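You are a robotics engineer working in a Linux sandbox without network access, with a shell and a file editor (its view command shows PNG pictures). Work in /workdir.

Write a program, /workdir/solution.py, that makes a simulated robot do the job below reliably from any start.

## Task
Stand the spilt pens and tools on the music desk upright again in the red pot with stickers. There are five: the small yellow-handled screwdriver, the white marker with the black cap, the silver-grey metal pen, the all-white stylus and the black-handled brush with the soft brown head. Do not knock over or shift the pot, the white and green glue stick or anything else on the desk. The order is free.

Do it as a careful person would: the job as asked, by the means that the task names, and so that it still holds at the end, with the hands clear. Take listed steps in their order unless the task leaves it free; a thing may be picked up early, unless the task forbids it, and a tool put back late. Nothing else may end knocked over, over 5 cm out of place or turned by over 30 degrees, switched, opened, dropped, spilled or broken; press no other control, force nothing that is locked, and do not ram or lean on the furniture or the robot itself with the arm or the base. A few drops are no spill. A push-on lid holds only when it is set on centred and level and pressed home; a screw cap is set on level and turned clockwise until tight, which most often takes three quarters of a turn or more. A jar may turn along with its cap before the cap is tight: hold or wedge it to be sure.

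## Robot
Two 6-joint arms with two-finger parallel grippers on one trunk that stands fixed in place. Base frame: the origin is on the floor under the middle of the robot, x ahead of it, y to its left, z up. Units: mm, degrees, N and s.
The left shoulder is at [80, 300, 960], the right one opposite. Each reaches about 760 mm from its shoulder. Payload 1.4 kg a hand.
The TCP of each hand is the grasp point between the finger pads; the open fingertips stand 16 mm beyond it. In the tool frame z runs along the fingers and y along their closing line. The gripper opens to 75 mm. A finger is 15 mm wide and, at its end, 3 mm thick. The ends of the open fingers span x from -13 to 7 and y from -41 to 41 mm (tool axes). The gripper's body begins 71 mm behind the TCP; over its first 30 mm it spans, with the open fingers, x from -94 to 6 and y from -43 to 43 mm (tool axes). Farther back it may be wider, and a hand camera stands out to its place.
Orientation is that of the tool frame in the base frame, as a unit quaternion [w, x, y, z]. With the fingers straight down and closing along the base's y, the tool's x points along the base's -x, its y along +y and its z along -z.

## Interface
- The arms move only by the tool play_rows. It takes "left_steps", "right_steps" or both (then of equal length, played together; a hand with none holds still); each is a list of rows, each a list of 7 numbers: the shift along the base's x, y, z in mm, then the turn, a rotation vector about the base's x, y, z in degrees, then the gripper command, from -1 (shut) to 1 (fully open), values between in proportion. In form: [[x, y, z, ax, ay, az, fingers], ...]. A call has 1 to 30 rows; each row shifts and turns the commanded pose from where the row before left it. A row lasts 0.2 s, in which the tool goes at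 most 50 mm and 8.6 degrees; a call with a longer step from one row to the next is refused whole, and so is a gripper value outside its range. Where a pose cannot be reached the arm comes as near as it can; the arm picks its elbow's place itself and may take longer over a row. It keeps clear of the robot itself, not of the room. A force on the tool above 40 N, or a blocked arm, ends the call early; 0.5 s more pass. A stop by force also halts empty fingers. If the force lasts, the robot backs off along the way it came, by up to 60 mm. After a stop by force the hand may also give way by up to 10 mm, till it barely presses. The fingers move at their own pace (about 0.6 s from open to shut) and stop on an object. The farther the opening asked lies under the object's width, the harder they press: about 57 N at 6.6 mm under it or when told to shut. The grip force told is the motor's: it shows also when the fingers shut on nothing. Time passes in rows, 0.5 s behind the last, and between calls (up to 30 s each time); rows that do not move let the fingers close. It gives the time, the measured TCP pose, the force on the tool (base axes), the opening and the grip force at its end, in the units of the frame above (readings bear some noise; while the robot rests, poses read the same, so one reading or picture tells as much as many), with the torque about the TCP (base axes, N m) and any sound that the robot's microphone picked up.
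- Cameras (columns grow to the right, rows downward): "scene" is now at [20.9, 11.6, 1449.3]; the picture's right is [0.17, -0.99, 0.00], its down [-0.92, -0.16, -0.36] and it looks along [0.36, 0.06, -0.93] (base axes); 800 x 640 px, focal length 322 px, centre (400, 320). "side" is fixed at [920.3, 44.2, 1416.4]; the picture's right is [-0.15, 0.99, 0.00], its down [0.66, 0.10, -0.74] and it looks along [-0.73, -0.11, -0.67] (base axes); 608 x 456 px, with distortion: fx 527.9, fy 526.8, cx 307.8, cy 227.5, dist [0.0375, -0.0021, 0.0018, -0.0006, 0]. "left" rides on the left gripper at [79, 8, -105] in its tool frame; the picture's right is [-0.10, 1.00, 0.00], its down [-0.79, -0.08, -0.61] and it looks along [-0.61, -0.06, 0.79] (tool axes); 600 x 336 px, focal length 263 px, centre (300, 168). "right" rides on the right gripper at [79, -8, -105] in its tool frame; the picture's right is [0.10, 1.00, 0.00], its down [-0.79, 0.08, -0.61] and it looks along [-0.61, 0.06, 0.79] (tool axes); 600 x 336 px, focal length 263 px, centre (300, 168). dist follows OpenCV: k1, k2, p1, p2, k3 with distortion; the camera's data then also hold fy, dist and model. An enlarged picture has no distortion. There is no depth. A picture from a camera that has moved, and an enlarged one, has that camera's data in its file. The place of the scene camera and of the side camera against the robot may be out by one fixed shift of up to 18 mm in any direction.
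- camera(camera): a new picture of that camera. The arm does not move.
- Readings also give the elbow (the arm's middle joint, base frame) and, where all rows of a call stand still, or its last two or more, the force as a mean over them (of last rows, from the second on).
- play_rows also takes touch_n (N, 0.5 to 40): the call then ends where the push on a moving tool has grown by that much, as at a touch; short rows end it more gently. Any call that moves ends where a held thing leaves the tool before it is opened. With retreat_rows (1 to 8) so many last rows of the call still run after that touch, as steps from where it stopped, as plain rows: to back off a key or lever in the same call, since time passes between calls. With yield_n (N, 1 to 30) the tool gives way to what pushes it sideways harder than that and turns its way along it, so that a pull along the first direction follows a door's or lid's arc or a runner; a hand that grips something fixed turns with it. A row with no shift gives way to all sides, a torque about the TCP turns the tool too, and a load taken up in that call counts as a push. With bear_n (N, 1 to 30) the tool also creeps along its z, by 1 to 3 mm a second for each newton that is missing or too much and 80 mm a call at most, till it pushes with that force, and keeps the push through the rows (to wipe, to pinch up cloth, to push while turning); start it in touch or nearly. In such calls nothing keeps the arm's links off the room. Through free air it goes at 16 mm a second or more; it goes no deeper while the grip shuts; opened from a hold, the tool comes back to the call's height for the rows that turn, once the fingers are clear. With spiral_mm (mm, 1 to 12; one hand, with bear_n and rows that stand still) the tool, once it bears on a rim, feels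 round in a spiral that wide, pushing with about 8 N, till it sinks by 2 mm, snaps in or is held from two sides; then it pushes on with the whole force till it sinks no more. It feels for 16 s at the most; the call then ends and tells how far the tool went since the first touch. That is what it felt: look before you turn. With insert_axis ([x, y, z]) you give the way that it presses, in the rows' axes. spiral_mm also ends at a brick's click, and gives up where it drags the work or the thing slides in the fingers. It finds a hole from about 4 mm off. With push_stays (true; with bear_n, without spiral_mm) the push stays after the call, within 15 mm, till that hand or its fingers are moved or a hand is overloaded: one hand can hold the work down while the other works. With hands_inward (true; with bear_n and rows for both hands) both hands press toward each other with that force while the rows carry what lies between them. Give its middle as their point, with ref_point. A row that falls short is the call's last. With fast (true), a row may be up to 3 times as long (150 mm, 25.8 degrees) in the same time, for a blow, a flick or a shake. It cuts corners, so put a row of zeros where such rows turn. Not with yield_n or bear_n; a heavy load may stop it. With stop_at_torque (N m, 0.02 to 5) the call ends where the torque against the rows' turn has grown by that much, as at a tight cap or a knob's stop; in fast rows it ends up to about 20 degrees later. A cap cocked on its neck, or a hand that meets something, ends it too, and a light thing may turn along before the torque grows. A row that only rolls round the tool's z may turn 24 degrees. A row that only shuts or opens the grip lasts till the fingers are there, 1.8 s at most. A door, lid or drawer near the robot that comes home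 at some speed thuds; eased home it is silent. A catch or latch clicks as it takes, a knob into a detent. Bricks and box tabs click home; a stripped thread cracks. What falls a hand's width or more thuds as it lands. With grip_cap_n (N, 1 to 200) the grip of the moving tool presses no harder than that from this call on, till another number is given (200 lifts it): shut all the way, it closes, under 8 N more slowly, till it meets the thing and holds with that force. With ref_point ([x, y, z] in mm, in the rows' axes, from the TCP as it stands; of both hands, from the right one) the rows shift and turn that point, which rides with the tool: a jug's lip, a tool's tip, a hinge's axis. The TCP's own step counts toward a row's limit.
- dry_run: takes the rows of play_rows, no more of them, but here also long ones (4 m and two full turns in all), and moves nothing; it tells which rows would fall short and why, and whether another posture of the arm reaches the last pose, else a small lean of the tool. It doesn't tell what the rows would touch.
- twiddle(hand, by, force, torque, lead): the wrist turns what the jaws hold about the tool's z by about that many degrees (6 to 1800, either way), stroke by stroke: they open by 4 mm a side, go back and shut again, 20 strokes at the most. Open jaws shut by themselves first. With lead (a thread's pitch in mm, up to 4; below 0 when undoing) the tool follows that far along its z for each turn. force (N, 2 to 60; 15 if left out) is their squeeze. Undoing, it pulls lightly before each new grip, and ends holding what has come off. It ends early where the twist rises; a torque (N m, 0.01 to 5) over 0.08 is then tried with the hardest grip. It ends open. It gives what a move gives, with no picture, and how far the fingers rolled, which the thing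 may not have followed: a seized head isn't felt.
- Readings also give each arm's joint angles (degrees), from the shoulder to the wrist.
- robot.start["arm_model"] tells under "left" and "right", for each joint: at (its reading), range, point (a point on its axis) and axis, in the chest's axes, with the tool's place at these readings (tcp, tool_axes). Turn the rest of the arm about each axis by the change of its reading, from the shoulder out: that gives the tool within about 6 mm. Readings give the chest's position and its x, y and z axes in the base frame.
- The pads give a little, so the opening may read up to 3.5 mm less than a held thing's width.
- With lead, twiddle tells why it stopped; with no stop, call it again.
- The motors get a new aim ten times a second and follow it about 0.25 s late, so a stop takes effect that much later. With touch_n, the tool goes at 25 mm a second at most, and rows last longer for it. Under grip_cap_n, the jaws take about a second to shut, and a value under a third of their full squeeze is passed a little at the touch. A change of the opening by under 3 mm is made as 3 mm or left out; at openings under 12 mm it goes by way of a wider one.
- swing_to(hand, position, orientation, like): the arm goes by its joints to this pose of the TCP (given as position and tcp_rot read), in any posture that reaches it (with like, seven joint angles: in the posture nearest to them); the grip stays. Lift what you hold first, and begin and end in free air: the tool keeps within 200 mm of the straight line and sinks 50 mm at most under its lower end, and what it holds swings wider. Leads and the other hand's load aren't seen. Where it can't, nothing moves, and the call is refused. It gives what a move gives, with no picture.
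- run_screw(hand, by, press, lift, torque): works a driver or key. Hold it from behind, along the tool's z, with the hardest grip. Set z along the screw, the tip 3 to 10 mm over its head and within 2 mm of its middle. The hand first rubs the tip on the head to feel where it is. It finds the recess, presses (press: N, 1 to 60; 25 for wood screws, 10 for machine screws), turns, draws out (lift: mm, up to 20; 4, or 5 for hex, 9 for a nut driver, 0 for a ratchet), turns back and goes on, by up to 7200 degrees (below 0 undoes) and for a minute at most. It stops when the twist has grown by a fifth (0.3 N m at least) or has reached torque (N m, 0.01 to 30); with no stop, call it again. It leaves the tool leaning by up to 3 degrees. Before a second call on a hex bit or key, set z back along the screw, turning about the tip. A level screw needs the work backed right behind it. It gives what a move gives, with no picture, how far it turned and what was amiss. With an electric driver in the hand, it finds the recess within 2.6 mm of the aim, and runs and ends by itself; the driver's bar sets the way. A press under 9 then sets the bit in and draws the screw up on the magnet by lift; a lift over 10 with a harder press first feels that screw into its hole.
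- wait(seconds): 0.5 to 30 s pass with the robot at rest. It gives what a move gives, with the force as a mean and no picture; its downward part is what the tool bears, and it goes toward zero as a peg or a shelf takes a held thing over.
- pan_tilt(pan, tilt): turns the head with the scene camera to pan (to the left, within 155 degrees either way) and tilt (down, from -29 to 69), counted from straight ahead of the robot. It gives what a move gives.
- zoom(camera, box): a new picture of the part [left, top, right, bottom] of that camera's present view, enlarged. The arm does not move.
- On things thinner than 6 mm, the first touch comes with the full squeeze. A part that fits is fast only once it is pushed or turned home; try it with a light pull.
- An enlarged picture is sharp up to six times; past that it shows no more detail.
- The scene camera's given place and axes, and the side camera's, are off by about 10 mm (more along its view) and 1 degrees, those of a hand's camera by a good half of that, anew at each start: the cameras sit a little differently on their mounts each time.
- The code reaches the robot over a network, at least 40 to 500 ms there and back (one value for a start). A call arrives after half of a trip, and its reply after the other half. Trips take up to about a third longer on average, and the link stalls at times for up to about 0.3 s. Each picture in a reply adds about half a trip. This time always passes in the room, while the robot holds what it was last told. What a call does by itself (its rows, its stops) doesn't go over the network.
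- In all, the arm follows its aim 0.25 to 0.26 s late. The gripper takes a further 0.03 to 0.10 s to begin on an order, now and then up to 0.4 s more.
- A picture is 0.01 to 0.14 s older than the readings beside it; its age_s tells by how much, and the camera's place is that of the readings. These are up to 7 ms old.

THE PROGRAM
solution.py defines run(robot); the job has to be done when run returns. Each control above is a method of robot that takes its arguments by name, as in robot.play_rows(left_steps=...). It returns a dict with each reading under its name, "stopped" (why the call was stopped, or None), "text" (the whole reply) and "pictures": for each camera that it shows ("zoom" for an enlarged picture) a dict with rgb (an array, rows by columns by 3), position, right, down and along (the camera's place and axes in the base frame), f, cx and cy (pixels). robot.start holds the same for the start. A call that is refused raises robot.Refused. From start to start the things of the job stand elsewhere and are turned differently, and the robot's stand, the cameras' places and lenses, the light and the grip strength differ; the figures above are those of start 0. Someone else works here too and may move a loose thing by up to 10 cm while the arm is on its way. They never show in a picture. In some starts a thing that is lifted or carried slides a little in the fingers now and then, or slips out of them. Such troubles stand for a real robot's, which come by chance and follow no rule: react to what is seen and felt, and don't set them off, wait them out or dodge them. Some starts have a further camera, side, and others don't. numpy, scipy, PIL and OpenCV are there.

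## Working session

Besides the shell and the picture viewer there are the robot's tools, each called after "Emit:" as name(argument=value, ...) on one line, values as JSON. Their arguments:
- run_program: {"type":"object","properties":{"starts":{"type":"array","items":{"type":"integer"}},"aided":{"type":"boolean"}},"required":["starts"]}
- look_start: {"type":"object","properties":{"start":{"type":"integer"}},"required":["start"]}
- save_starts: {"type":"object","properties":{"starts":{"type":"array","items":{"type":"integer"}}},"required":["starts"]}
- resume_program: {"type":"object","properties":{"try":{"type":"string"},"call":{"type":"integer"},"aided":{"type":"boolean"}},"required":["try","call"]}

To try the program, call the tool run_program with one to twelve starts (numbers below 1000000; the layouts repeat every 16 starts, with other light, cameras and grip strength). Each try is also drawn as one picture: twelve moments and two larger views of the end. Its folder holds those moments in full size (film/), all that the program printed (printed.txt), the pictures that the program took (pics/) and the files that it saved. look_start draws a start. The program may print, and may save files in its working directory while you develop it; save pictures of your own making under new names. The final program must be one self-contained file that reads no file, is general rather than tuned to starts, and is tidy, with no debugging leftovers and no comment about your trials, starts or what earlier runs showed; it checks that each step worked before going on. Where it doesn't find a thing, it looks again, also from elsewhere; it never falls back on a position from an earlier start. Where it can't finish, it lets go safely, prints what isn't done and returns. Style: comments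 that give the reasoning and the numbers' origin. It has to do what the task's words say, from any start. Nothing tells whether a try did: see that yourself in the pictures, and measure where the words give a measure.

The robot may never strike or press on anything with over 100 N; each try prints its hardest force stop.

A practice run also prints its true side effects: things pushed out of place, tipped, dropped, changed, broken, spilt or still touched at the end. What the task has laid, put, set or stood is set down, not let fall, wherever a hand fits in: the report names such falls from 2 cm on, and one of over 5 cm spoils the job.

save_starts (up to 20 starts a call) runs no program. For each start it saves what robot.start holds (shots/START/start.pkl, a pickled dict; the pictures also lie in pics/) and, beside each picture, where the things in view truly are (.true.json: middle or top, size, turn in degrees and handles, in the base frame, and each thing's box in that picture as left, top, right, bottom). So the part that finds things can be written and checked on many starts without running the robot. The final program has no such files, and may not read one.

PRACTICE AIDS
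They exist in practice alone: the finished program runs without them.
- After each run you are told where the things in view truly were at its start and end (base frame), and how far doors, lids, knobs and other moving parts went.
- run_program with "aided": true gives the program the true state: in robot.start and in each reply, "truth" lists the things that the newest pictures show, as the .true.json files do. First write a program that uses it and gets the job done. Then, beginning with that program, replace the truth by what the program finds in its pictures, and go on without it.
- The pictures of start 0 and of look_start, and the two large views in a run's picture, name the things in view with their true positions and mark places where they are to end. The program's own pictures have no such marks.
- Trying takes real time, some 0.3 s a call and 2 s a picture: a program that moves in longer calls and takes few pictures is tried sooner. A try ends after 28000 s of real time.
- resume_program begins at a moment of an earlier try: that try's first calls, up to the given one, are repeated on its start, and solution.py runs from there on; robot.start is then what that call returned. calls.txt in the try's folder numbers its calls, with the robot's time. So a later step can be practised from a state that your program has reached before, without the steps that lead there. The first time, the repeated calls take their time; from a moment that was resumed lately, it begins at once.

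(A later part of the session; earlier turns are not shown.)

```bash
cd /workdir && cat parts/e_job.py
```

```text
# --------------------------------------------------------------------------
# The job
# --------------------------------------------------------------------------

HEAD_PAN, HEAD_TILT = 0.0, 58.0     # puts the work space in the middle of the head's picture
LOOK_Z = POT_RIM_Z + 50.0           # of the TCP for a first look: over all things, however the map errs
GOOD_ENOUGH = 0.55                  # a plan's merit: some 8 mm from what stands, 2 mm from what lies
TOUCH_DOWN = np.arange(4.0, -25.0, -4.0)     # heights over the desk, as read, at which to feel for it
LOOK_OVER_RIM = 45.0                # of the fingers, where their camera is about level with the rim
MAX_STEPS = 20
# The short screwdriver is best put in first and the brush, whose head is in the way, last.
TURNS = (("screwdriver",), ("marker", "metal pen", "stylus"), ("brush",))


def note(*args, **kwargs):
    pass


class Job:
    def __init__(self, robot):
        self.robot = robot
        self.arms = [Arm(robot, "right"), Arm(robot, "left")]
        self.oriented = set()       # the arms whose camera_shift and map_shift can be trusted
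        self.in_pot = set()         # names
        self.failed = []            # the grips that led to a setback
        self.desk = None
        self.pot_spot = None        # the middle of the pot's close-ups
        self.pot_before = None      # the close-up of the last survey
        robot.pan_tilt(pan=HEAD_PAN, tilt=HEAD_TILT)
        self.wide = View(robot.camera(camera="scene")["pictures"]["scene"])

    # ---- looking from the head ----

    def enlarged(self, corners, wood=None):
        """A view from the head that just takes in the given points."""
        pixels = self.wide.pixels(corners)
        box = [int(v) for v in (*pixels.min(axis=0), *pixels.max(axis=0))]
        return View(self.robot.zoom(camera="scene", box=box)["pictures"]["zoom"], wood)

    def pot_view(self):
        """The pot, and the room over it for a thing that is held there."""
        around = np.arange(0, 360, 90)
        corners = [ring(90.0, POT_RIM_Z, around), ring(70.0, POT_RIM_Z + 120.0, around), ring(70.0, DESK_Z, around)]
        return self.enlarged(self.pot_spot + np.concatenate(corners), self.desk.view.wood)

    def survey(self, handled=None):
        """Map the desk, with both arms at home, and see whether the thing last handled is now in the pot."""
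        view = self.enlarged(grid((170.0, 760.0), (-230.0, 300.0), (DESK_Z,)))
        self.desk = Desk(view, self.in_pot, bool(self.in_pot) or handled is not None, self.desk)
        note("survey", desk=self.desk)
        if self.pot_spot is None or np.linalg.norm(self.desk.pot - self.pot_spot) > 25.0:
            self.pot_spot, self.pot_before = self.desk.pot, None
        before, self.pot_before = self.pot_before, self.pot_view()
        lying = {thing.kind.name for thing in self.desk.lying}
        self.in_pot -= lying
        if handled is not None and handled.name not in lying:
            added = 1000.0 if before is None else added_to_pot(self.pot_before, before, self.desk.pot)
            note("added", added=added, view=self.pot_before)
            if added > 150.0:
                self.in_pot.add(handled.name)

    # ---- moving ----

    def travel(self, arm, position, rotation):
        joints, spare = arm.solve(position, rotation)
        if spare < 0:
            raise Setback(f"the {arm.side} arm cannot reach {position.round()}")
        arm.follow(plan_path(self.desk, arm, joints), pace=30.0)

    def go_home(self, arm):
        arm.follow(plan_path(self.desk, arm, arm.home), pace=40.0)

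    def lookouts(self, arm):
        """Poses well above the desk, the ways that the camera faces from them, and their slack."""
        options = grid(np.arange(300, 560, 20), np.arange(-160, 200, 20), np.arange(-80, 81, 20))
        positions = np.c_[options[:, :2], np.full(len(options), LOOK_Z)]
        ahead = level(options[:, 2])
        rotations = np.stack([-ahead, np.cross(UP, ahead), np.broadcast_to(-UP, ahead.shape)], axis=-1)
        return positions, rotations, ahead, self.desk.slack(arm, positions, rotations, 0.0, None)

    def get_bearings(self, arm):
        """From well above the desk, learn how an arm's camera sits and how far the head's map is out for it."""
        desk = self.desk
        positions, rotations, ahead, slack = self.lookouts(arm)
        # The camera sees the desk 90 mm past the fingertips, and should find bare wood there.
        behind = positions + 90.0 * ahead
        merits = np.minimum(np.minimum(slack / 2, desk.at(desk.to_cover, behind) / 30), 1.0)
        for thing in desk.lying:
            off = np.linalg.norm((thing.middle - positions + 20.0 * ahead)[:, :2], axis=1)
            merits += 0.1 * ramp(off, 220.0, 60.0)
        arm.set_fingers(0.0)
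        for _ in range(3):
            best = np.argmax(merits)
            merits[np.linalg.norm(behind - behind[best], axis=1) < 35.0] = -np.inf
            self.travel(arm, positions[best], rotations[best])
            arm.camera_shift = np.zeros(3)
            view = arm.look()
            shift = find_camera_shift(view, arm.position, arm.rotation)
            note("bearings", arm=arm, view=view, shift=shift)
            if shift is None:
                continue
            view.origin = view.origin + arm.rotation @ shift
            pairs = product(find_lying(view, [thing.kind for thing in desk.lying], 0.4), desk.lying)
            shifts = [seen.middle - mapped.middle for (seen, _), mapped in pairs if seen.kind is mapped.kind]
            shifts = [s for s in shifts if np.linalg.norm(s) < 65.0]
            note("shifts", shifts=shifts)
            if shifts:
                arm.camera_shift, arm.map_shift = shift, np.median(shifts, axis=0)
                self.oriented.add(arm)
                return
        raise Setback(f"the {arm.side} hand's camera does not bear out the map")

    def search(self):
        """Look with the hands for things that the head does not see: behind the pot, then over the whole desk."""
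        desk = self.desk
        missing = [kind for kind in KINDS if kind.name not in self.in_pot]
        behind_pot = desk.pot + 90.0 * unit(desk.pot)
        for spot, arm in product((behind_pot, np.array([400.0, 40.0, 0.0])), self.arms):
            if arm not in self.oriented and self.oriented:
                arm.map_shift = next(iter(self.oriented)).map_shift     # the head's own error is the most of it
            positions, rotations, ahead, slack = self.lookouts(arm)
            off = np.linalg.norm((positions + 30.0 * ahead - spot - arm.map_shift)[:, :2], axis=1)
            best = np.argmax(np.minimum(slack, 1.5) - off / 300)
            try:
                arm.set_fingers(FULL_GAP)
                self.travel(arm, positions[best], rotations[best])
                view = arm.look()
                desk.lying = [thing.shifted(-arm.map_shift) for thing, _ in find_lying(view, missing, 0.55)]
                note("search", arm=arm, view=view, found=desk.lying)
            except Setback as trouble:
                print(trouble)
            insist(lambda: self.go_home(arm))
            if desk.lying:
                return

    # ---- taking and laying down ----

    def take(self, grip, mapped):
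        """Steer the fingers onto a thing by the hand's camera, grip it and lift it."""
        arm = grip.arm
        thing = grip.facing(mapped).shifted(arm.map_shift)
        arm.set_fingers(grip.gap(thing))
        self.travel(arm, *grip.pose(thing, HOVER))
        view = arm.look()
        seen, score = fit_lying(view, thing, bar_pattern(thing.kind, grip.at - 85.0), grip.at, (24, 22, 9), (4, 2, 3))
        note("hover", arm=arm, view=view, thing=seen, guess=thing, score=score)
        if score < 0.4:
            self.oriented.discard(arm)
            raise Setback("it is not where it was")
        arm.map_shift = arm.map_shift + seen.at(grip.at) - thing.at(grip.at)
        thing = seen
        # Sideways first, while the hand is still high.
        arm.line(*grip.pose(thing, HOVER - 15.0))
        for height in (30.0, 16.0, 16.0, 16.0):
            arm.line(*grip.pose(thing, height))
            thing = self.sight(grip, thing)
            aside = (grip.pose(thing)[0] - arm.position) @ np.cross(UP, thing.axis)
            if height < 20.0 and abs(aside) < 0.4 * grip.play:
                break
        position, rotation = grip.pose(thing)
        if not arm.lower(position, rotation, TOUCH_DOWN) or arm.position[2] > position[2] + 16.0:
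            raise Setback("the fingers do not meet the desk where it should be")
        desk_z = arm.position[2] - position[2]
        thing = self.sight(grip, thing.shifted(desk_z * UP))
        arm.set_fingers(0.0)
        note("gripped", arm=arm, desk_z=desk_z)
        # The pads give by up to 3.5 mm.
        if not thing.kind.diameter(grip.at) - 4.5 < arm.gap < grip.gap(thing) - 2.0 * grip.play + 2.0:
            raise Setback("the fingers missed it")
        # The fingers have centred the thing and turned it parallel to them, but where they hold it is as seen.
        at = (arm.position + arm.rotation @ PAD_POINT - thing.foot) @ thing.axis
        arm.load = replace(grip, at=at).load(thing.shifted(-desk_z * UP))
        arm.withdraw(HOVER * UP)
        note("lifted", arm=arm, at=at)
        if not arm.holds():
            raise Setback("it slipped out of the fingers")

    def sight(self, grip, thing):
        """Look again, from close by, at the stretch of a thing that is to be gripped."""
        view = grip.arm.look()
        pattern = bar_pattern(thing.kind, grip.at - 62.0, grip.at + 28.0, pitch=3.0)
        seen, score = fit_lying(view, thing, pattern, grip.at, (10, 7, 4), (2, 1, 2))
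        note("sight", arm=grip.arm, view=view, thing=seen, guess=thing, score=score)
        if score < 0.35:
            raise Setback("it is no longer under the fingers")
        return seen

    def lay(self, grip, place):
        """Lay the load down on the desk."""
        arm = grip.arm
        place = grip.facing(place).shifted(arm.map_shift)
        self.travel(arm, *grip.pose(place, HOVER / 2))
        arm.lower(*grip.pose(place), TOUCH_DOWN)
        arm.set_fingers(grip.gap(place))
        arm.load = None
        arm.withdraw(HOVER * UP)

    # ---- standing a thing in the pot ----

    def aim(self, arm, count):
        """Carry the load over the pot and steer its lower end by the head camera.

        Gives the way to stand it, and the middle of the rim in the arm's frame.
        """
        desk, shift = self.desk, arm.map_shift + arm.sag * UP
        at = float((PAD_POINT - arm.load.foot) @ arm.load.axis)
        standing = best_standing(desk, arm, arm.load, count)[0]
        rotation = standing.rotation(arm.load)
        over = desk.pot + POT_RIM_Z * UP + standing.foot(TIP_OVER_RIM)
        # It stops short at first: against the pot's empty inside the tip shows best.
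        self.travel(arm, over + shift - 20.0 * level(0.0) - rotation @ arm.load.foot, rotation)
        sightings = []
        for _ in range(6):
            view = self.pot_view()
            pot = find_pot(view, desk.pot)
            mark_changes(view, self.pot_before)
            sightings.append((view, arm.held().shifted(-shift), arm.rotation[:, 1]))
            held, turn, score = find_held(sightings[-2:], at)
            note("over", arm=arm, view=view, thing=held, score=score, pot=pot, standing=standing, read=arm.held())
            if pot is None or np.linalg.norm(pot - desk.pot) > 12.0:
                raise Setback("the pot is not where it was")
            if score < 0.3 or not arm.holds():
                raise Setback("it is not seen over the pot")
            if abs(turn) > 8.0:     # more than the arm's own error: it has turned between the fingers
                axis = turned((0, 1, 0), turn) @ arm.load.axis
                arm.load = Thing(arm.load.kind, arm.load.at(at) - at * axis, axis)
                sightings = []
                standing = best_standing(desk, arm, arm.load, count)[0]
                rotation = standing.rotation(arm.load)
            rim = pot + POT_RIM_Z * UP + arm.held().foot - held.foot
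            position = rim + standing.foot(TIP_OVER_RIM) - rotation @ arm.load.foot
            if np.linalg.norm(position - arm.position) < 10.0 and len(sightings) > 1:
                return standing, rim
            arm.line(position, rotation, pace=10.0)
        raise Setback("its lower end does not settle over the pot")

    def stand(self, arm):
        """Lower the load into the pot along its own axis, and let go just over the floor."""
        standing, rim = self.aim(arm, len(self.in_pot))
        sight = unit(self.desk.pot + (POT_RIM_Z + TIP_OVER_RIM) * UP - self.desk.view.origin)
        pot_axes, measured = np.eye(3), False

        def goal():
            rotation = standing.rotation(arm.load)
            return rim + pot_axes @ standing.foot() - rotation @ arm.load.foot, rotation

        def sink(to):
            height = arm.position[2] - goal()[0][2]
            return arm.lower(*goal(), np.linspace(height, to, max(int((height - to) / 9.0), 0) + 2)[1:], standing.axis)

        # Where its end lands on one of the others, it is drawn up and tried at the next place.
        for allowed in (16.0, 16.0, 30.0, 30.0):
            arm.line(goal()[0] + (POT_RIM_Z + 15.0 - POT_FLOOR_Z) * standing.axis, goal()[1], pace=10.0)
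            touched = False
            for over_rim in (LOOK_OVER_RIM, LOOK_OVER_RIM - 12.0):
                if measured or touched:
                    break
                touched = sink(rim[2] + over_rim - (goal()[0] + goal()[1] @ PAD_POINT)[2])
                if arm.position[2] < rim[2] + LOOK_OVER_RIM + 20.0:
                    found = find_rim(arm.look(at_desk=False), rim, arm.held().foot, sight)
                    if found is not None:
                        (rim, pot_axes), measured = found, True
                        arm.sag = rim[2] - POT_RIM_Z
                        note("inside", error=goal()[0] - arm.position, sag=arm.sag, arm=arm, touched=touched)
            # Without that measure, only a touch tells where the floor is.
            touched = touched or sink(0.0 if measured else -25.0)
            over_floor = arm.position[2] - goal()[0][2] + standing.drop
            note("in", arm=arm, short=over_floor, place=standing.place, touched=touched, view=self.pot_view())
            if over_floor < allowed:
                break
            arm.line(goal()[0] + (POT_RIM_Z + 15.0 - POT_FLOOR_Z) * standing.axis, goal()[1], pace=10.0)
            standing = replace(standing, place=(standing.place + 3) % len(FOOT_PLACES))
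        else:
            raise Setback("it does not go down to the pot's floor")
        if not arm.holds():
            raise Setback("it slipped out of the fingers")
        arm.set_fingers(arm.gap + RELEASE)
        arm.load = None
        self.desk.filled = True
        arm.withdraw(10.0 * UP - 5.0 * level(standing.azimuth))
        arm.withdraw(25.0 * UP - 45.0 * level(standing.azimuth))

    # ---- the order of things ----

    def choose(self):
        """The next thing, the grip for it, and where to lay it first (None: it goes straight to the pot)."""
        plans = []
        for names in TURNS:
            for planner, cost in ((plan_direct, 0.0), (plan_move, 0.15)):
                for thing in (thing for thing in self.desk.lying if thing.kind.name in names):
                    grip, place, merit = planner(self.desk, self.arms, thing, len(self.in_pot), self.failed)
                    plans.append((merit - cost, thing, grip, place))
                note("plans", plans=[(t.kind.name, g, m) for m, t, g, _ in plans])
                merit, *best = max(plans, key=lambda plan: plan[0], default=(-np.inf,))
                if merit >= GOOD_ENOUGH:
                    note("choice", thing=best[0], grip=best[1], place=best[2], merit=merit)
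                    return best
        if merit == -np.inf:
            raise Setback("no hand has room to take what is left")
        note("choice", thing=best[0], grip=best[1], place=best[2], merit=merit)
        return best

    def step(self):
        """Bring one thing to the pot, or to a better place; after a setback, leave things safe."""
        thing, grip, place = self.choose()
        arm = grip.arm
        try:
            if arm not in self.oriented:
                self.get_bearings(arm)
            self.take(grip, thing)
            if place is None:
                self.stand(arm)
            else:
                self.lay(grip, place)
        except Setback as trouble:
            print(f"{thing.kind.name}: {trouble}")
            note("setback", trouble=trouble, arm=arm)
            self.failed.append((arm, grip.facing(thing).at(grip.at), grip.facing(thing).axis))
            insist(lambda: self.back_off(grip, thing))
        insist(lambda: self.go_home(arm))
        return thing.kind

    def back_off(self, grip, thing):
        """Get clear of the desk and the pot, and lay what is still held back where it came from."""
        arm = grip.arm
        arm.read(self.robot.wait(seconds=0.5))
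        if arm.holds():
            held = arm.held().shifted(-arm.map_shift)
            if np.linalg.norm((held.foot - self.desk.pot)[:2]) < POT_RADIUS + 30.0 and held.axis[2] > 0.7:
                arm.withdraw(max(POT_RIM_Z + TIP_OVER_RIM + arm.sag - held.foot[2], 0.0) * held.axis)
            self.lay(grip, thing)
        else:
            arm.load = None
            arm.set_fingers(grip.gap(grip.facing(thing)))
            arm.withdraw(max(DESK_Z + HOVER - arm.position[2], 0.0) * UP)

    def work(self):
        insist(self.survey)
        for _ in range(MAX_STEPS):
            if len(self.in_pot) < len(KINDS) and not self.desk.lying:
                self.search()
            if not self.desk.lying:
                return
            handled = self.step()
            insist(lambda: self.survey(handled))

    def let_go(self):
        """Set down where it is whatever is still held, and lift the hands clear."""
        for arm in self.arms:
            try:
                if arm.holds():
                    lowest = arm.held().balls()[0][:, 2].min()
                    arm.lower(arm.position, arm.rotation, np.arange(-8.0, DESK_Z - lowest - 30.0, -8.0))
                    arm.set_fingers(arm.gap + RELEASE)
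                    arm.load = None
                arm.withdraw(max(LOOK_Z - arm.position[2], 0.0) * UP)
            except (Setback, self.robot.Refused) as trouble:
                print(trouble)


def insist(action):
    """Try something up to three times."""
    for _ in range(2):
        try:
            return action()
        except Setback as trouble:
            print(trouble)
    return action()


def run(robot):
    job = Job(robot)
    try:
        job.work()
    except (Setback, robot.Refused) as trouble:
        print("Giving up:", trouble)
        job.let_go()
    left = [kind.name for kind in KINDS if kind.name not in job.in_pot]
    print("Not in the pot: " + ", ".join(left) if left else "All five stand in the pot.")
```

```bash
cd /workdir && cat parts/d_plan.py parts/z_dev.py
```

```text
# --------------------------------------------------------------------------
# Planning
# --------------------------------------------------------------------------

PLATE_FRONT, PLATE_TOP = 135.0, 900.0       # the plate that the robot's shoulders stand on
FILLED_POT_TOP = POT_FLOOR_Z + 140.0        # how high the pens in it stand
HOVER = 70.0                                # over a grip: where the hand first looks at it
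TIP_OVER_RIM = 45.0                         # of a carried thing; with its hand level, an arm may be 30 mm too low
# The robot keeps the middle of a gripper's body this far ahead of itself (from dry runs).
BODY_IN_TOOL, BODY_LEAST_X = np.array([-45.0, 0.0, -85.0]), 222.0

# A pen comes to rest with its lower end at the pot's wall, leaning across the middle.  Stood side by side along
# the near wall, all lean to the far side, and each leaves the way in free for the next.  From the pot's axis:
FOOT_PLACES = np.array([(-22, 0, 0), (-20, 12, 0), (-20, -12, 0), (-10, 21, 0), (-10, -21, 0)], float)
FAR_SIDE = np.array([22.0, 0.0, 0.0])
RELEASE = 12.0                              # by how much the fingers open in the pot

# A pose has a slack of 1 with these margins; they cover the errors that are left after a look.
FIRM_MARGIN, LOOSE_MARGIN = 15.0, 4.0


class Desk:
    """The head camera's map: the pot, the things that lie about, and the room between all that stands there."""

    def __init__(self, view, in_pot, filled, earlier=None):
        self.view, self.filled = view, filled
        self.pot = find_pot(view)
        if self.pot is None:
            raise Setback("the pot is not in view")
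        known = view.outline(pot_corners(self.pot, filled), 3)
        view.seen[known] = 0
        self.glue = find_glue(view)
        if self.glue is None and earlier is not None:
            self.glue = earlier.glue        # the things in the pot may have come to hide it
        if self.glue is not None:
            known |= view.outline(glue_corners(self.glue), 5)
        view.seen[known] = 0
        # It takes better evidence to believe that a thing has left the pot.
        self.lying = [thing for thing, score in find_lying(view, KINDS) if thing.kind.name not in in_pot or score > 0.7]
        for thing in self.lying:
            for centre, radius in zip(*thing.balls()):
                known |= view.outline(centre + ring(radius + 6.0, 0.0, np.arange(0, 360, 45)), 1)

        def on_map(image):
            return (view.sample(image.astype(np.float32), MAP_POINTS) > 0.5).astype(np.uint8)

        def cleaned(mask):
            return cv2.morphologyEx(mask, cv2.MORPH_OPEN, np.ones((4, 4), np.uint8))

        def distance_to(mask):
            return CELL * cv2.distanceTransform(1 - mask, cv2.DIST_L2, 5)

        wood = cleaned(on_map(view.maps["wood"]))
        count, labels, stats, _ = cv2.connectedComponentsWithStats(wood, connectivity=4)
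        wood = (labels == 1 + np.argmax(stats[1:, cv2.CC_STAT_AREA])).astype(np.uint8)
        self.beyond = self._beyond_edges(wood)
        # Whatever is neither wood, nor known, nor beyond the desk's edge is taken to stand on it.
        self.to_clutter = distance_to(cleaned((1 - wood) & (1 - on_map(known)) & (self.beyond < -4.0)))
        self.to_cover = distance_to(cleaned(1 - wood))

    @staticmethod
    def _beyond_edges(wood):
        """For each cell, how far it lies beyond the desk's free edges, at its front and at its right."""
        hull = cv2.approxPolyDP(cv2.convexHull(np.argwhere(wood).astype(np.int32)), 4.0, True)[:, 0]
        corners = MAP_POINTS[hull[:, 0], hull[:, 1]]
        beyond = np.full(wood.shape, -1000.0, np.float32)
        for one, other in zip(corners, np.roll(corners, 1, axis=0)):
            outward = unit(np.cross(other - one, UP))
            outward *= np.sign(outward @ (one - corners.mean(axis=0)))
            if np.linalg.norm(other - one) > 120.0 and outward @ level(-157.0) > 0.0:
                beyond = np.maximum(beyond, (MAP_POINTS - one) @ outward)
        return beyond

    @staticmethod
    def at(layer, points):
        """A map layer's values under some points."""
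        rows = np.clip((points[..., 0] - MAP_X[0]) / CELL, 0, len(MAP_X) - 1).round().astype(int)
        columns = np.clip((points[..., 1] - MAP_Y[0]) / CELL, 0, len(MAP_Y) - 1).round().astype(int)
        return layer[rows, columns]

    def to_firm(self, points, pot_open=False):
        """Distances to what must not be touched.  With pot_open the pot counts as its wall alone."""
        def column(beside, top):
            above = points[..., 2] - top
            return np.hypot(np.maximum(beside, 0), np.maximum(above, 0)) + np.minimum(np.maximum(beside, above), 0)

        def from_axis(centre):
            return np.hypot(points[..., 0] - centre[0], points[..., 1] - centre[1])

        # The mouse and the keyboards are under 60 mm high; past them, 660 mm out, the shelves rise.
        clutter_top = DESK_Z + 60.0 + 1.5 * np.maximum(from_axis((0, 0)) - 660.0, 0)
        gaps = [column(self.at(self.to_clutter, points), clutter_top), column(points[..., 0] - PLATE_FRONT, PLATE_TOP)]
        if pot_open:
            # To touch the rim from above does no harm, so it needs only half the margin.
            gaps.append(column(abs(from_axis(self.pot) - POT_RADIUS + 2.0) - 2.0, POT_RIM_Z) + FIRM_MARGIN / 2)
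        else:
            gaps.append(column(from_axis(self.pot) - POT_RADIUS, POT_RIM_Z))
            if self.filled:
                gaps.append(column(from_axis(self.pot + FAR_SIDE) - POT_RADIUS + 4.0, FILLED_POT_TOP))
        if self.glue is not None:
            gaps.append(column(from_axis(self.glue) - GLUE_RADIUS - 5.0, DESK_Z + GLUE_HEIGHT))
        return np.min(gaps, axis=0)

    def to_loose(self, points, but):
        """Distances to the things that lie about, but for the kind given."""
        gaps = np.full(points.shape[:-1], 1000.0)
        for thing in self.lying:
            if but is None or thing.kind.name != but.name:
                along = np.clip((points - thing.foot) @ thing.axis, 0, thing.kind.length)
                radius = np.interp(along, *np.transpose([((a + b) / 2, d / 2) for a, b, d, _ in thing.kind.parts]))
                gaps = np.minimum(gaps, np.linalg.norm(points - thing.at(along), axis=-1) - radius)
        return gaps

    def slack(self, arm, position, rotation, gap, kind, pot_open=False):
        """How well the arm, which is to hold this kind, can be at some poses: 1 or more with all margins kept."""
        joints, spare = arm.solve(position, rotation)
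        slack = np.array(np.minimum(spare, ((position + rotation @ BODY_IN_TOOL)[..., 0] - BODY_LEAST_X) / FIRM_MARGIN))
        within = slack > 0
        centres, radii = arm.balls(joints[within], gap)
        points = centres - arm.map_shift
        over_desk = np.where(radii > 7.0, points[..., 2] - DESK_Z, np.inf)      # the fingers' ends may touch it
        firm = np.minimum(self.to_firm(points, pot_open), over_desk) - radii
        loose = self.to_loose(points, kind) - radii
        room = np.minimum(firm / FIRM_MARGIN, loose / LOOSE_MARGIN).min(axis=-1)
        slack[within] = np.minimum(slack[within], room)
        return slack


@dataclass(frozen=True)
class Grip:
    """A way to hold a lying thing, with the hand's camera toward its lower end."""
    arm: Arm
    flipped: bool       # whether the thing's top counts as its lower end
    at: float           # from the lower end
    tilt: float         # of the fingers from straight down, toward the lower end
    roll: float         # about the thing's axis
    play: float         # between the thing and each finger as they come down

    def gap(self, thing):
        """The fingers slope back over the next 20 mm, where the thing may be thicker."""
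        return max(thing.kind.diameter(self.at), thing.kind.diameter(self.at + 20.0)) + 2.0 * self.play

    def facing(self, thing):
        return thing.reversed() if self.flipped else thing

    def pose(self, thing, height=0.0):
        """The TCP's pose for a thing (or many) that already faces the right way."""
        x = -thing.axis
        upright = np.stack([x, np.cross(-UP, x), np.broadcast_to(-UP, x.shape)], axis=-1)
        rotation = upright @ turned((1, 0, 0), self.roll) @ turned((0, 1, 0), self.tilt)
        point = thing.at(self.at) * (1, 1, 0) + (DESK_Z + 6.0 + height) * UP
        return point - rotation @ PAD_POINT, rotation

    def load(self, thing):
        """The thing in the tool frame, once it is held."""
        position, rotation = self.pose(thing)
        return Thing(thing.kind, (thing.foot - position) @ rotation, thing.axis @ rotation)

    def merit(self, desk, thing):
        """The least slack on the way down (2 is plenty), less a little for a narrow gap or an odd angle."""
        thing = self.facing(thing).shifted(self.arm.map_shift)
        slack = np.min([desk.slack(self.arm, *self.pose(thing, height), self.gap(thing), thing.kind)
                        for height in (0.0, HOVER / 2, HOVER)], axis=0)
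        return soft_limit(slack) - abs(self.tilt - 12.0) / 100 - abs(self.roll) / 60 - (10.0 - self.play) / 25


@dataclass(frozen=True)
class Standing:
    """A way to hold a thing in the pot."""
    place: int          # among FOOT_PLACES
    azimuth: float      # where the fingers point
    lean: float         # of the thing's top, toward the far side
    drop: float         # of its lower end to the pot's floor, since a tip that presses on it drags the pot along

    @property
    def axis(self):
        return unit(UP + np.tan(np.radians(self.lean)) * unit(FAR_SIDE - FOOT_PLACES[self.place]))

    def rotation(self, load):
        def frame(axis, ahead):
            sideways = unit(np.cross(axis, ahead))
            return np.stack([axis, sideways, np.cross(axis, sideways)], axis=-1)

        return frame(self.axis, level(self.azimuth)) @ frame(load.axis, np.array([0.0, 0.0, 1.0])).T

    def foot(self, over_rim=None):
        """The thing's lower end from the middle of the rim: at the last, or at some height on its way there."""
        foot = FOOT_PLACES[self.place] + (POT_FLOOR_Z + self.drop - POT_RIM_Z) * UP
        return foot if over_rim is None else foot + (over_rim - foot[2]) * self.axis / self.axis[2]


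def soft_limit(slack):
    """Slack counts in full up to 1, and by a third from there to 2.5."""
    return np.minimum(slack, 1.0) + np.clip(slack - 1.0, 0.0, 1.5) / 3


def best_standing(desk, arm, load, count):
    """The best way for an arm to stand its load in the pot after count others, and its merit."""
    options = [Standing(count, *values) for values in product(range(-90, 91, 10), (9.0, 14.0, 19.0), (6.0, 11.0))]
    rotations = np.array([option.rotation(load) for option in options])
    rim = desk.pot + POT_RIM_Z * UP + arm.map_shift
    positions, raised = (rim + [option.foot(height) for option in options] - rotations @ load.foot
                         for height in (None, TIP_OVER_RIM))
    gap = load.kind.diameter(load.kind.grip) + RELEASE
    slack = np.min([desk.slack(arm, where, rotations, gap, load.kind, pot_open=True)
                    for where in (positions, (positions + raised) / 2, raised)], axis=0)
    # The head must see the thing's lower half past the arm.
    centres, radii = arm.balls(arm.solve(raised, rotations)[0], 10.0)
    eye = desk.view.origin + arm.map_shift
    sights = unit(raised + np.array([rotations @ load.at(s) for s in (0.0, 30.0, 60.0)]) - eye)[:, :, None]
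    in_sight = (np.linalg.norm(np.cross(centres - eye, sights), axis=-1) - radii).min(axis=(0, 2)) / 12.0
    merits = soft_limit(np.minimum(slack, in_sight)) - [abs(o.lean - 13.0) / 40 + (o.drop - 6.0) / 40 + abs(o.azimuth) / 600
                                                        for o in options]
    return options[np.argmax(merits)], merits.max()


def pot_grips(desk, arms, thing, count):
    """The grips at a thing's upper end from which it can be stood in the pot, each with that step's merit."""
    grips = []
    for arm, tilt in product(arms, (-10.0, 0.0, 10.0, 20.0)):
        grip = Grip(arm, False, thing.kind.grip, tilt, 0.0, 10.0)
        merit = best_standing(desk, arm, grip.load(thing), count)[1]
        if merit > 0:
            grips += [(replace(grip, flipped=flipped, roll=roll, play=play), merit) for flipped, roll, play in
                      product((False, True)[:1 + thing.kind.either_way], (0.0, -8.0, 8.0), (10.0, 6.0))]
    return grips


def joint_merit(*merits):
    """The worst step counts most."""
    return 0.75 * np.min(merits, axis=0) + 0.25 * np.mean(merits, axis=0)


def shunned(grip, thing, failed):
    """What a grip loses in merit because ones much like it have failed.  Those are (arm, point, axis) each."""
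    thing = grip.facing(thing)
    return 0.3 * sum(arm is grip.arm and np.linalg.norm(point - thing.at(grip.at)) < 20.0 and axis @ thing.axis > 0.7
                     for arm, point, axis in failed)


def plan_direct(desk, arms, thing, count, failed):
    """The best grip to take a thing straight to the pot, no place to lay it first, and the merit."""
    rated = [(grip, grip.merit(desk, thing), merit) for grip, merit in pot_grips(desk, arms, thing, count)]
    plans = [(grip, None, joint_merit(first, then) - shunned(grip, thing, failed)) for grip, first, then in rated if first > 0]
    return max(plans, key=lambda plan: plan[2], default=(None, None, -np.inf))


def free_places(desk, thing):
    """Many places (as one Thing) where a thing could lie on bare wood, and the room round each."""
    options = grid(np.arange(240, 620, 20), np.arange(-200, 240, 20), np.arange(0, 360, 15))
    axes = level(options[:, 2])
    feet = np.c_[options[:, :2], np.full(len(options), thing.foot[2])] - axes * thing.kind.length / 2
    room = np.min([np.minimum(desk.at(desk.to_cover, feet + s * axes), desk.to_firm(feet + s * axes))
                   - thing.kind.diameter(s) / 2 for s in np.linspace(0, thing.kind.length, 9)], axis=0)
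    best = np.argsort(-room)[:1500]
    best = best[room[best] > 8.0]
    return Thing(thing.kind, feet[best], axes[best]), room[best]


def plan_move(desk, arms, thing, count, failed):
    """The best grip, and place, to lay a thing down where it can be taken to the pot; and their merit."""
    places, room = free_places(desk, thing)
    onward = [(grip, merit) for grip, merit in pot_grips(desk, arms, thing, count) if grip.roll == 0 and grip.play > 8]
    if len(room) == 0 or not onward:
        return None, None, -np.inf
    then = np.max([np.minimum(grip.merit(desk, places), merit) for grip, merit in onward], axis=0)
    then = np.minimum(then, soft_limit(room / 22.0))
    best = np.argsort(-then)[:300]
    places, then = Thing(thing.kind, places.foot[best], places.axis[best]), then[best]
    length = thing.kind.length
    holds = [s for s in np.arange(22.0, length - 15.0, 12.0) if 8.5 < thing.kind.diameter(s) < 20.0]
    grips = [Grip(arm, flipped, length - at if flipped else at, tilt, roll, play) for arm, flipped, at, tilt, roll, play in
             product(arms, (False, True), holds, (-25.0, -10.0, 0.0, 10.0, 20.0), (0.0, -8.0, 8.0), (10.0, 6.0))]
    # A grip near the middle keeps the thing level.
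    first = np.array([grip.merit(desk, thing) - abs(grip.at - length / 2) / 600 for grip in grips])
    losses = np.array([shunned(grip, thing, failed) for grip in grips])
    plans = [(None, None, -np.inf)]
    for arm, flipped in product(arms, (False, True)):
        for n in [n for n in np.argsort(losses - first) if grips[n].arm is arm and grips[n].flipped == flipped][:4]:
            steps = np.full(len(then), first[n]), grips[n].merit(desk, places), then
            merits = joint_merit(*steps) - np.linalg.norm(places.middle - thing.middle, axis=1) / 3000 - losses[n]
            merits[np.min(steps, axis=0) < 0] = -np.inf
            best = np.argmax(merits)
            plans.append((grips[n], Thing(thing.kind, places.foot[best], places.axis[best]), merits[best]))
    return max(plans, key=lambda plan: plan[2])


def plan_path(desk, arm, goal):
    """Joint waypoints from where the arm is to a goal, by way of two points in between.

    The two are found by drawing many at random, ever closer round the best so
    far.  A path costs by its length and by how near it comes to anything; a
    load should also stay low and over the desk, in case it slips.
    """
    shares = np.linspace(0, 1, 8, endpoint=False)[:, None]
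    kind = None if arm.load is None else arm.load.kind

    def paths(vias):
        stops = [np.broadcast_to(arm.joints, vias[:, 0].shape), vias[:, 0], vias[:, 1],
                 np.broadcast_to(goal, vias[:, 0].shape)]
        legs = [a[:, None] + shares * (b - a)[:, None] for a, b in zip(stops, stops[1:])]
        return np.concatenate(legs + [stops[-1][:, None]], axis=1)

    def judge(joints):
        centres, radii = arm.balls(joints, max(arm.gap, arm.opening), arm.load)
        points = centres - arm.map_shift
        room = (np.min([desk.to_firm(points), desk.to_loose(points, kind), points[..., 2] - DESK_Z], axis=0)
                - radii).min(axis=-1)
        position, rotation = arm.chain(joints)[:2]
        room = np.minimum(room, (position + rotation @ BODY_IN_TOOL)[..., 0] - BODY_LEAST_X + 10.0)
        steps = np.linalg.norm(np.diff(centres, axis=1), axis=-1).max(axis=-1)
        near = np.maximum(45.0 - room, 0.0) ** 2 / 40
        if arm.load is not None:
            middle = points[..., -17, :]
            near += np.maximum(desk.at(desk.beyond, middle) + 50.0, 0) / 10 + (middle[..., 2] - DESK_Z) / 100
        return (steps * (1.0 + (near[:, 1:] + near[:, :-1]) / 2)).sum(axis=1) + (steps ** 2).sum(axis=1) / 60, room

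    random = np.random.default_rng(0)
    best = np.linspace(arm.joints, goal, 4)[1:3]
    for spread in (14.0, 10.0, 6.0, 4.0, 2.0):
        vias = best + spread * random.normal(size=(90, 2, 6)) * (0.7, 0.7, 1.0, 1.2, 1.0, 1.0)
        vias = np.clip(np.concatenate([vias, best[None]]), JOINT_LOW + JOINT_MARGIN, JOINT_HIGH - JOINT_MARGIN)
        costs, room = judge(paths(vias))
        best, room = vias[np.argmin(costs)], room[np.argmin(costs)]
    if room.min() < min(10.0, room[0] - 3.0, room[-1] - 3.0):
        raise Setback(f"the {arm.side} arm has no free way")
    return paths(best[None])[0, 2::2]


# ---- development logging (not part of the final program) ----
import pickle as _pk, time as _tm, traceback as _tb
np.set_printoptions(precision=1, suppress=True, linewidth=200)
_LOG = open("dev.txt", "w"); _N = [0]; _PICS = []; _LAST = {}
def _f(v):
    if isinstance(v, Arm): return f"{v.side[0]} p{v.position} gap{v.gap:.1f} ms{v.map_shift[:2]} q{v.joints.round()}"
    if isinstance(v, Thing): return f"<{v.kind.name[:5]} foot{v.foot} b{v.bearing:.1f} z{v.axis[2]:.2f}>"
    if isinstance(v, Grip): return f"<{v.arm.side[0]} f{int(v.flipped)} at{v.at:.0f} a{v.tilt:.0f} r{v.roll:.0f} p{v.play:.0f}>"
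    if isinstance(v, Desk): return f"pot{v.pot[:2]} glue{v.glue} " + " ".join(f"{t.kind.name[:5]}{t.middle[:2].round()}b{t.bearing:.0f}({bar_agreement(v.view, bar_pattern(t.kind), t.foot[None], t.axis[None])[0]:.2f})" for t in v.lying)
    if isinstance(v, (list, tuple)): return "[" + ", ".join(_f(x) for x in v) + "]"
    if isinstance(v, (float, np.floating)): return f"{v:.2f}"
    return str(v)
def _draw(view, things, pot=None):
    im = np.ascontiguousarray(np.clip(view.rgb, 0, 255).astype(np.uint8)[..., ::-1])
    im[view.seen < 0.5] //= 2
    for t, col in things:
        sw = unit(np.cross(t.axis, t.foot - view.origin))
        for a, b, d, _ in t.kind.parts:
            p = view.pixels([t.at(a) - sw * d / 2, t.at(a) + sw * d / 2, t.at(b) + sw * d / 2, t.at(b) - sw * d / 2])
            cv2.polylines(im, [(p * 8).round().astype(np.int32)], True, col, 1, cv2.LINE_AA, 3)
        cv2.circle(im, tuple(view.pixels(t.foot).round().astype(int).tolist()), 2, (0, 0, 255), -1)
    if pot is not None:
        cv2.polylines(im, [(view.pixels(pot + ring(44, 860, np.arange(0, 360, 10))) * 8).round().astype(np.int32)], True, (255, 255, 0), 1, cv2.LINE_AA, 3)
    return im
def note(tag, **kw):
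    view = kw.pop("view", None); name = ""; case = kw.pop("case", None)
    if view is not None and _PICS: _PICS[-1].update(tag=tag, origin=view.origin, wood=view.wood, case=case)
    if "desk" in kw: view = kw["desk"].view
    if view is not None:
        _N[0] += 1; name = f"d{_N[0]:03d}_{tag}.jpg"
        things = [(t, (255, 0, 255)) for t in (kw["desk"].lying if "desk" in kw else [kw["thing"]] if kw.get("thing") else [])]
        im = _draw(view, things, kw["desk"].pot if "desk" in kw else kw.get("pot"))
        if "rim" in kw:
            c, T = kw.pop("rim")
            for r, z in ((44, 0), (42.5, -40)): cv2.polylines(im, [(view.pixels(c + ring(r, z, np.arange(0, 360, 10)) @ T.T) * 8).round().astype(np.int32)], True, (255, 255, 0), 1, cv2.LINE_AA, 3)
        cv2.imwrite(name, im)
    print(f"#{_LAST.get('n',0)} t{_LAST.get('t',0):.0f}", tag, name[:4], " ".join(f"{k}={_f(v)}" for k, v in kw.items()), file=_LOG, flush=True)
class _Spy:
    def __init__(s, r): s.r = r; s.start = r.start; s.Refused = r.Refused; _LAST["n"] = 0
    def __getattr__(s, name):
        def call(**kw):
            rep = getattr(s.r, name)(**kw); _LAST["n"] += 1; _LAST["t"] = rep.get("time_s", _LAST.get("t", 0)) or 0
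            if "right_position" in rep: _LAST["read"] = {k: v for k, v in rep.items() if k not in ("pictures", "text", "truth")}
            for cam, p in (rep.get("pictures") or {}).items():
                q = dict(p); q["rgb"] = cv2.imencode(".png", p["rgb"])[1]
                _PICS.append(dict(n=_LAST["n"], cam=kw.get("camera"), pic=q, read=_LAST.get("read"), truth=rep.get("truth")))
            if rep.get("truth") and name in ("zoom", "camera"):
                names = ("pen pot", "make-up brush", "small screwdriver", "fine marker", "steel pen", "stylus")
                pot = _LAST["pot"] = next((t["centre"] for t in rep["truth"] if t["name"] == "pen pot"), _LAST.get("pot", [0, 0, 0]))
                up = [f"POT {pot[0]:.0f},{pot[1]:.0f}" if t["name"] == "pen pot" else f"{t['name'].split()[-1][:5]} {t['centre'][0]-pot[0]:.0f},{t['centre'][1]-pot[1]:.0f} t{min(t['tilt'],180-t['tilt']) if 'brush' not in t['name'] else 90-t['tilt']} f{t['foot_top_z'][0]:.0f}" for t in rep["truth"] if t["name"] in names and t["centre"][2] > 790 and np.abs(np.subtract(_LAST.get(t["name"], [0, 0, 0]), t["centre"])).max() > (0 if t["name"] == "pen pot" else 1.5)]
                _LAST.update({t["name"]: t.get("centre") for t in rep["truth"]})
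                if up: print("  TRUE", "; ".join(up), file=_LOG, flush=True)
            if rep.get("stopped") or "sound" in str(rep.get("text", "")).lower(): print("  !!", name, rep.get("stopped"), [l for l in str(rep.get("text")).splitlines() if "sound" in l.lower()], file=_LOG, flush=True)
            return rep
        return call
_run = run
def run(robot):
    try: _run(_Spy(robot))
    except Exception:
        _tb.print_exc(file=_LOG); print(_tb.format_exc()[-400:])
    finally:
        _LOG.flush(); _pk.dump(_PICS, open("pics.pkl", "wb"))
```

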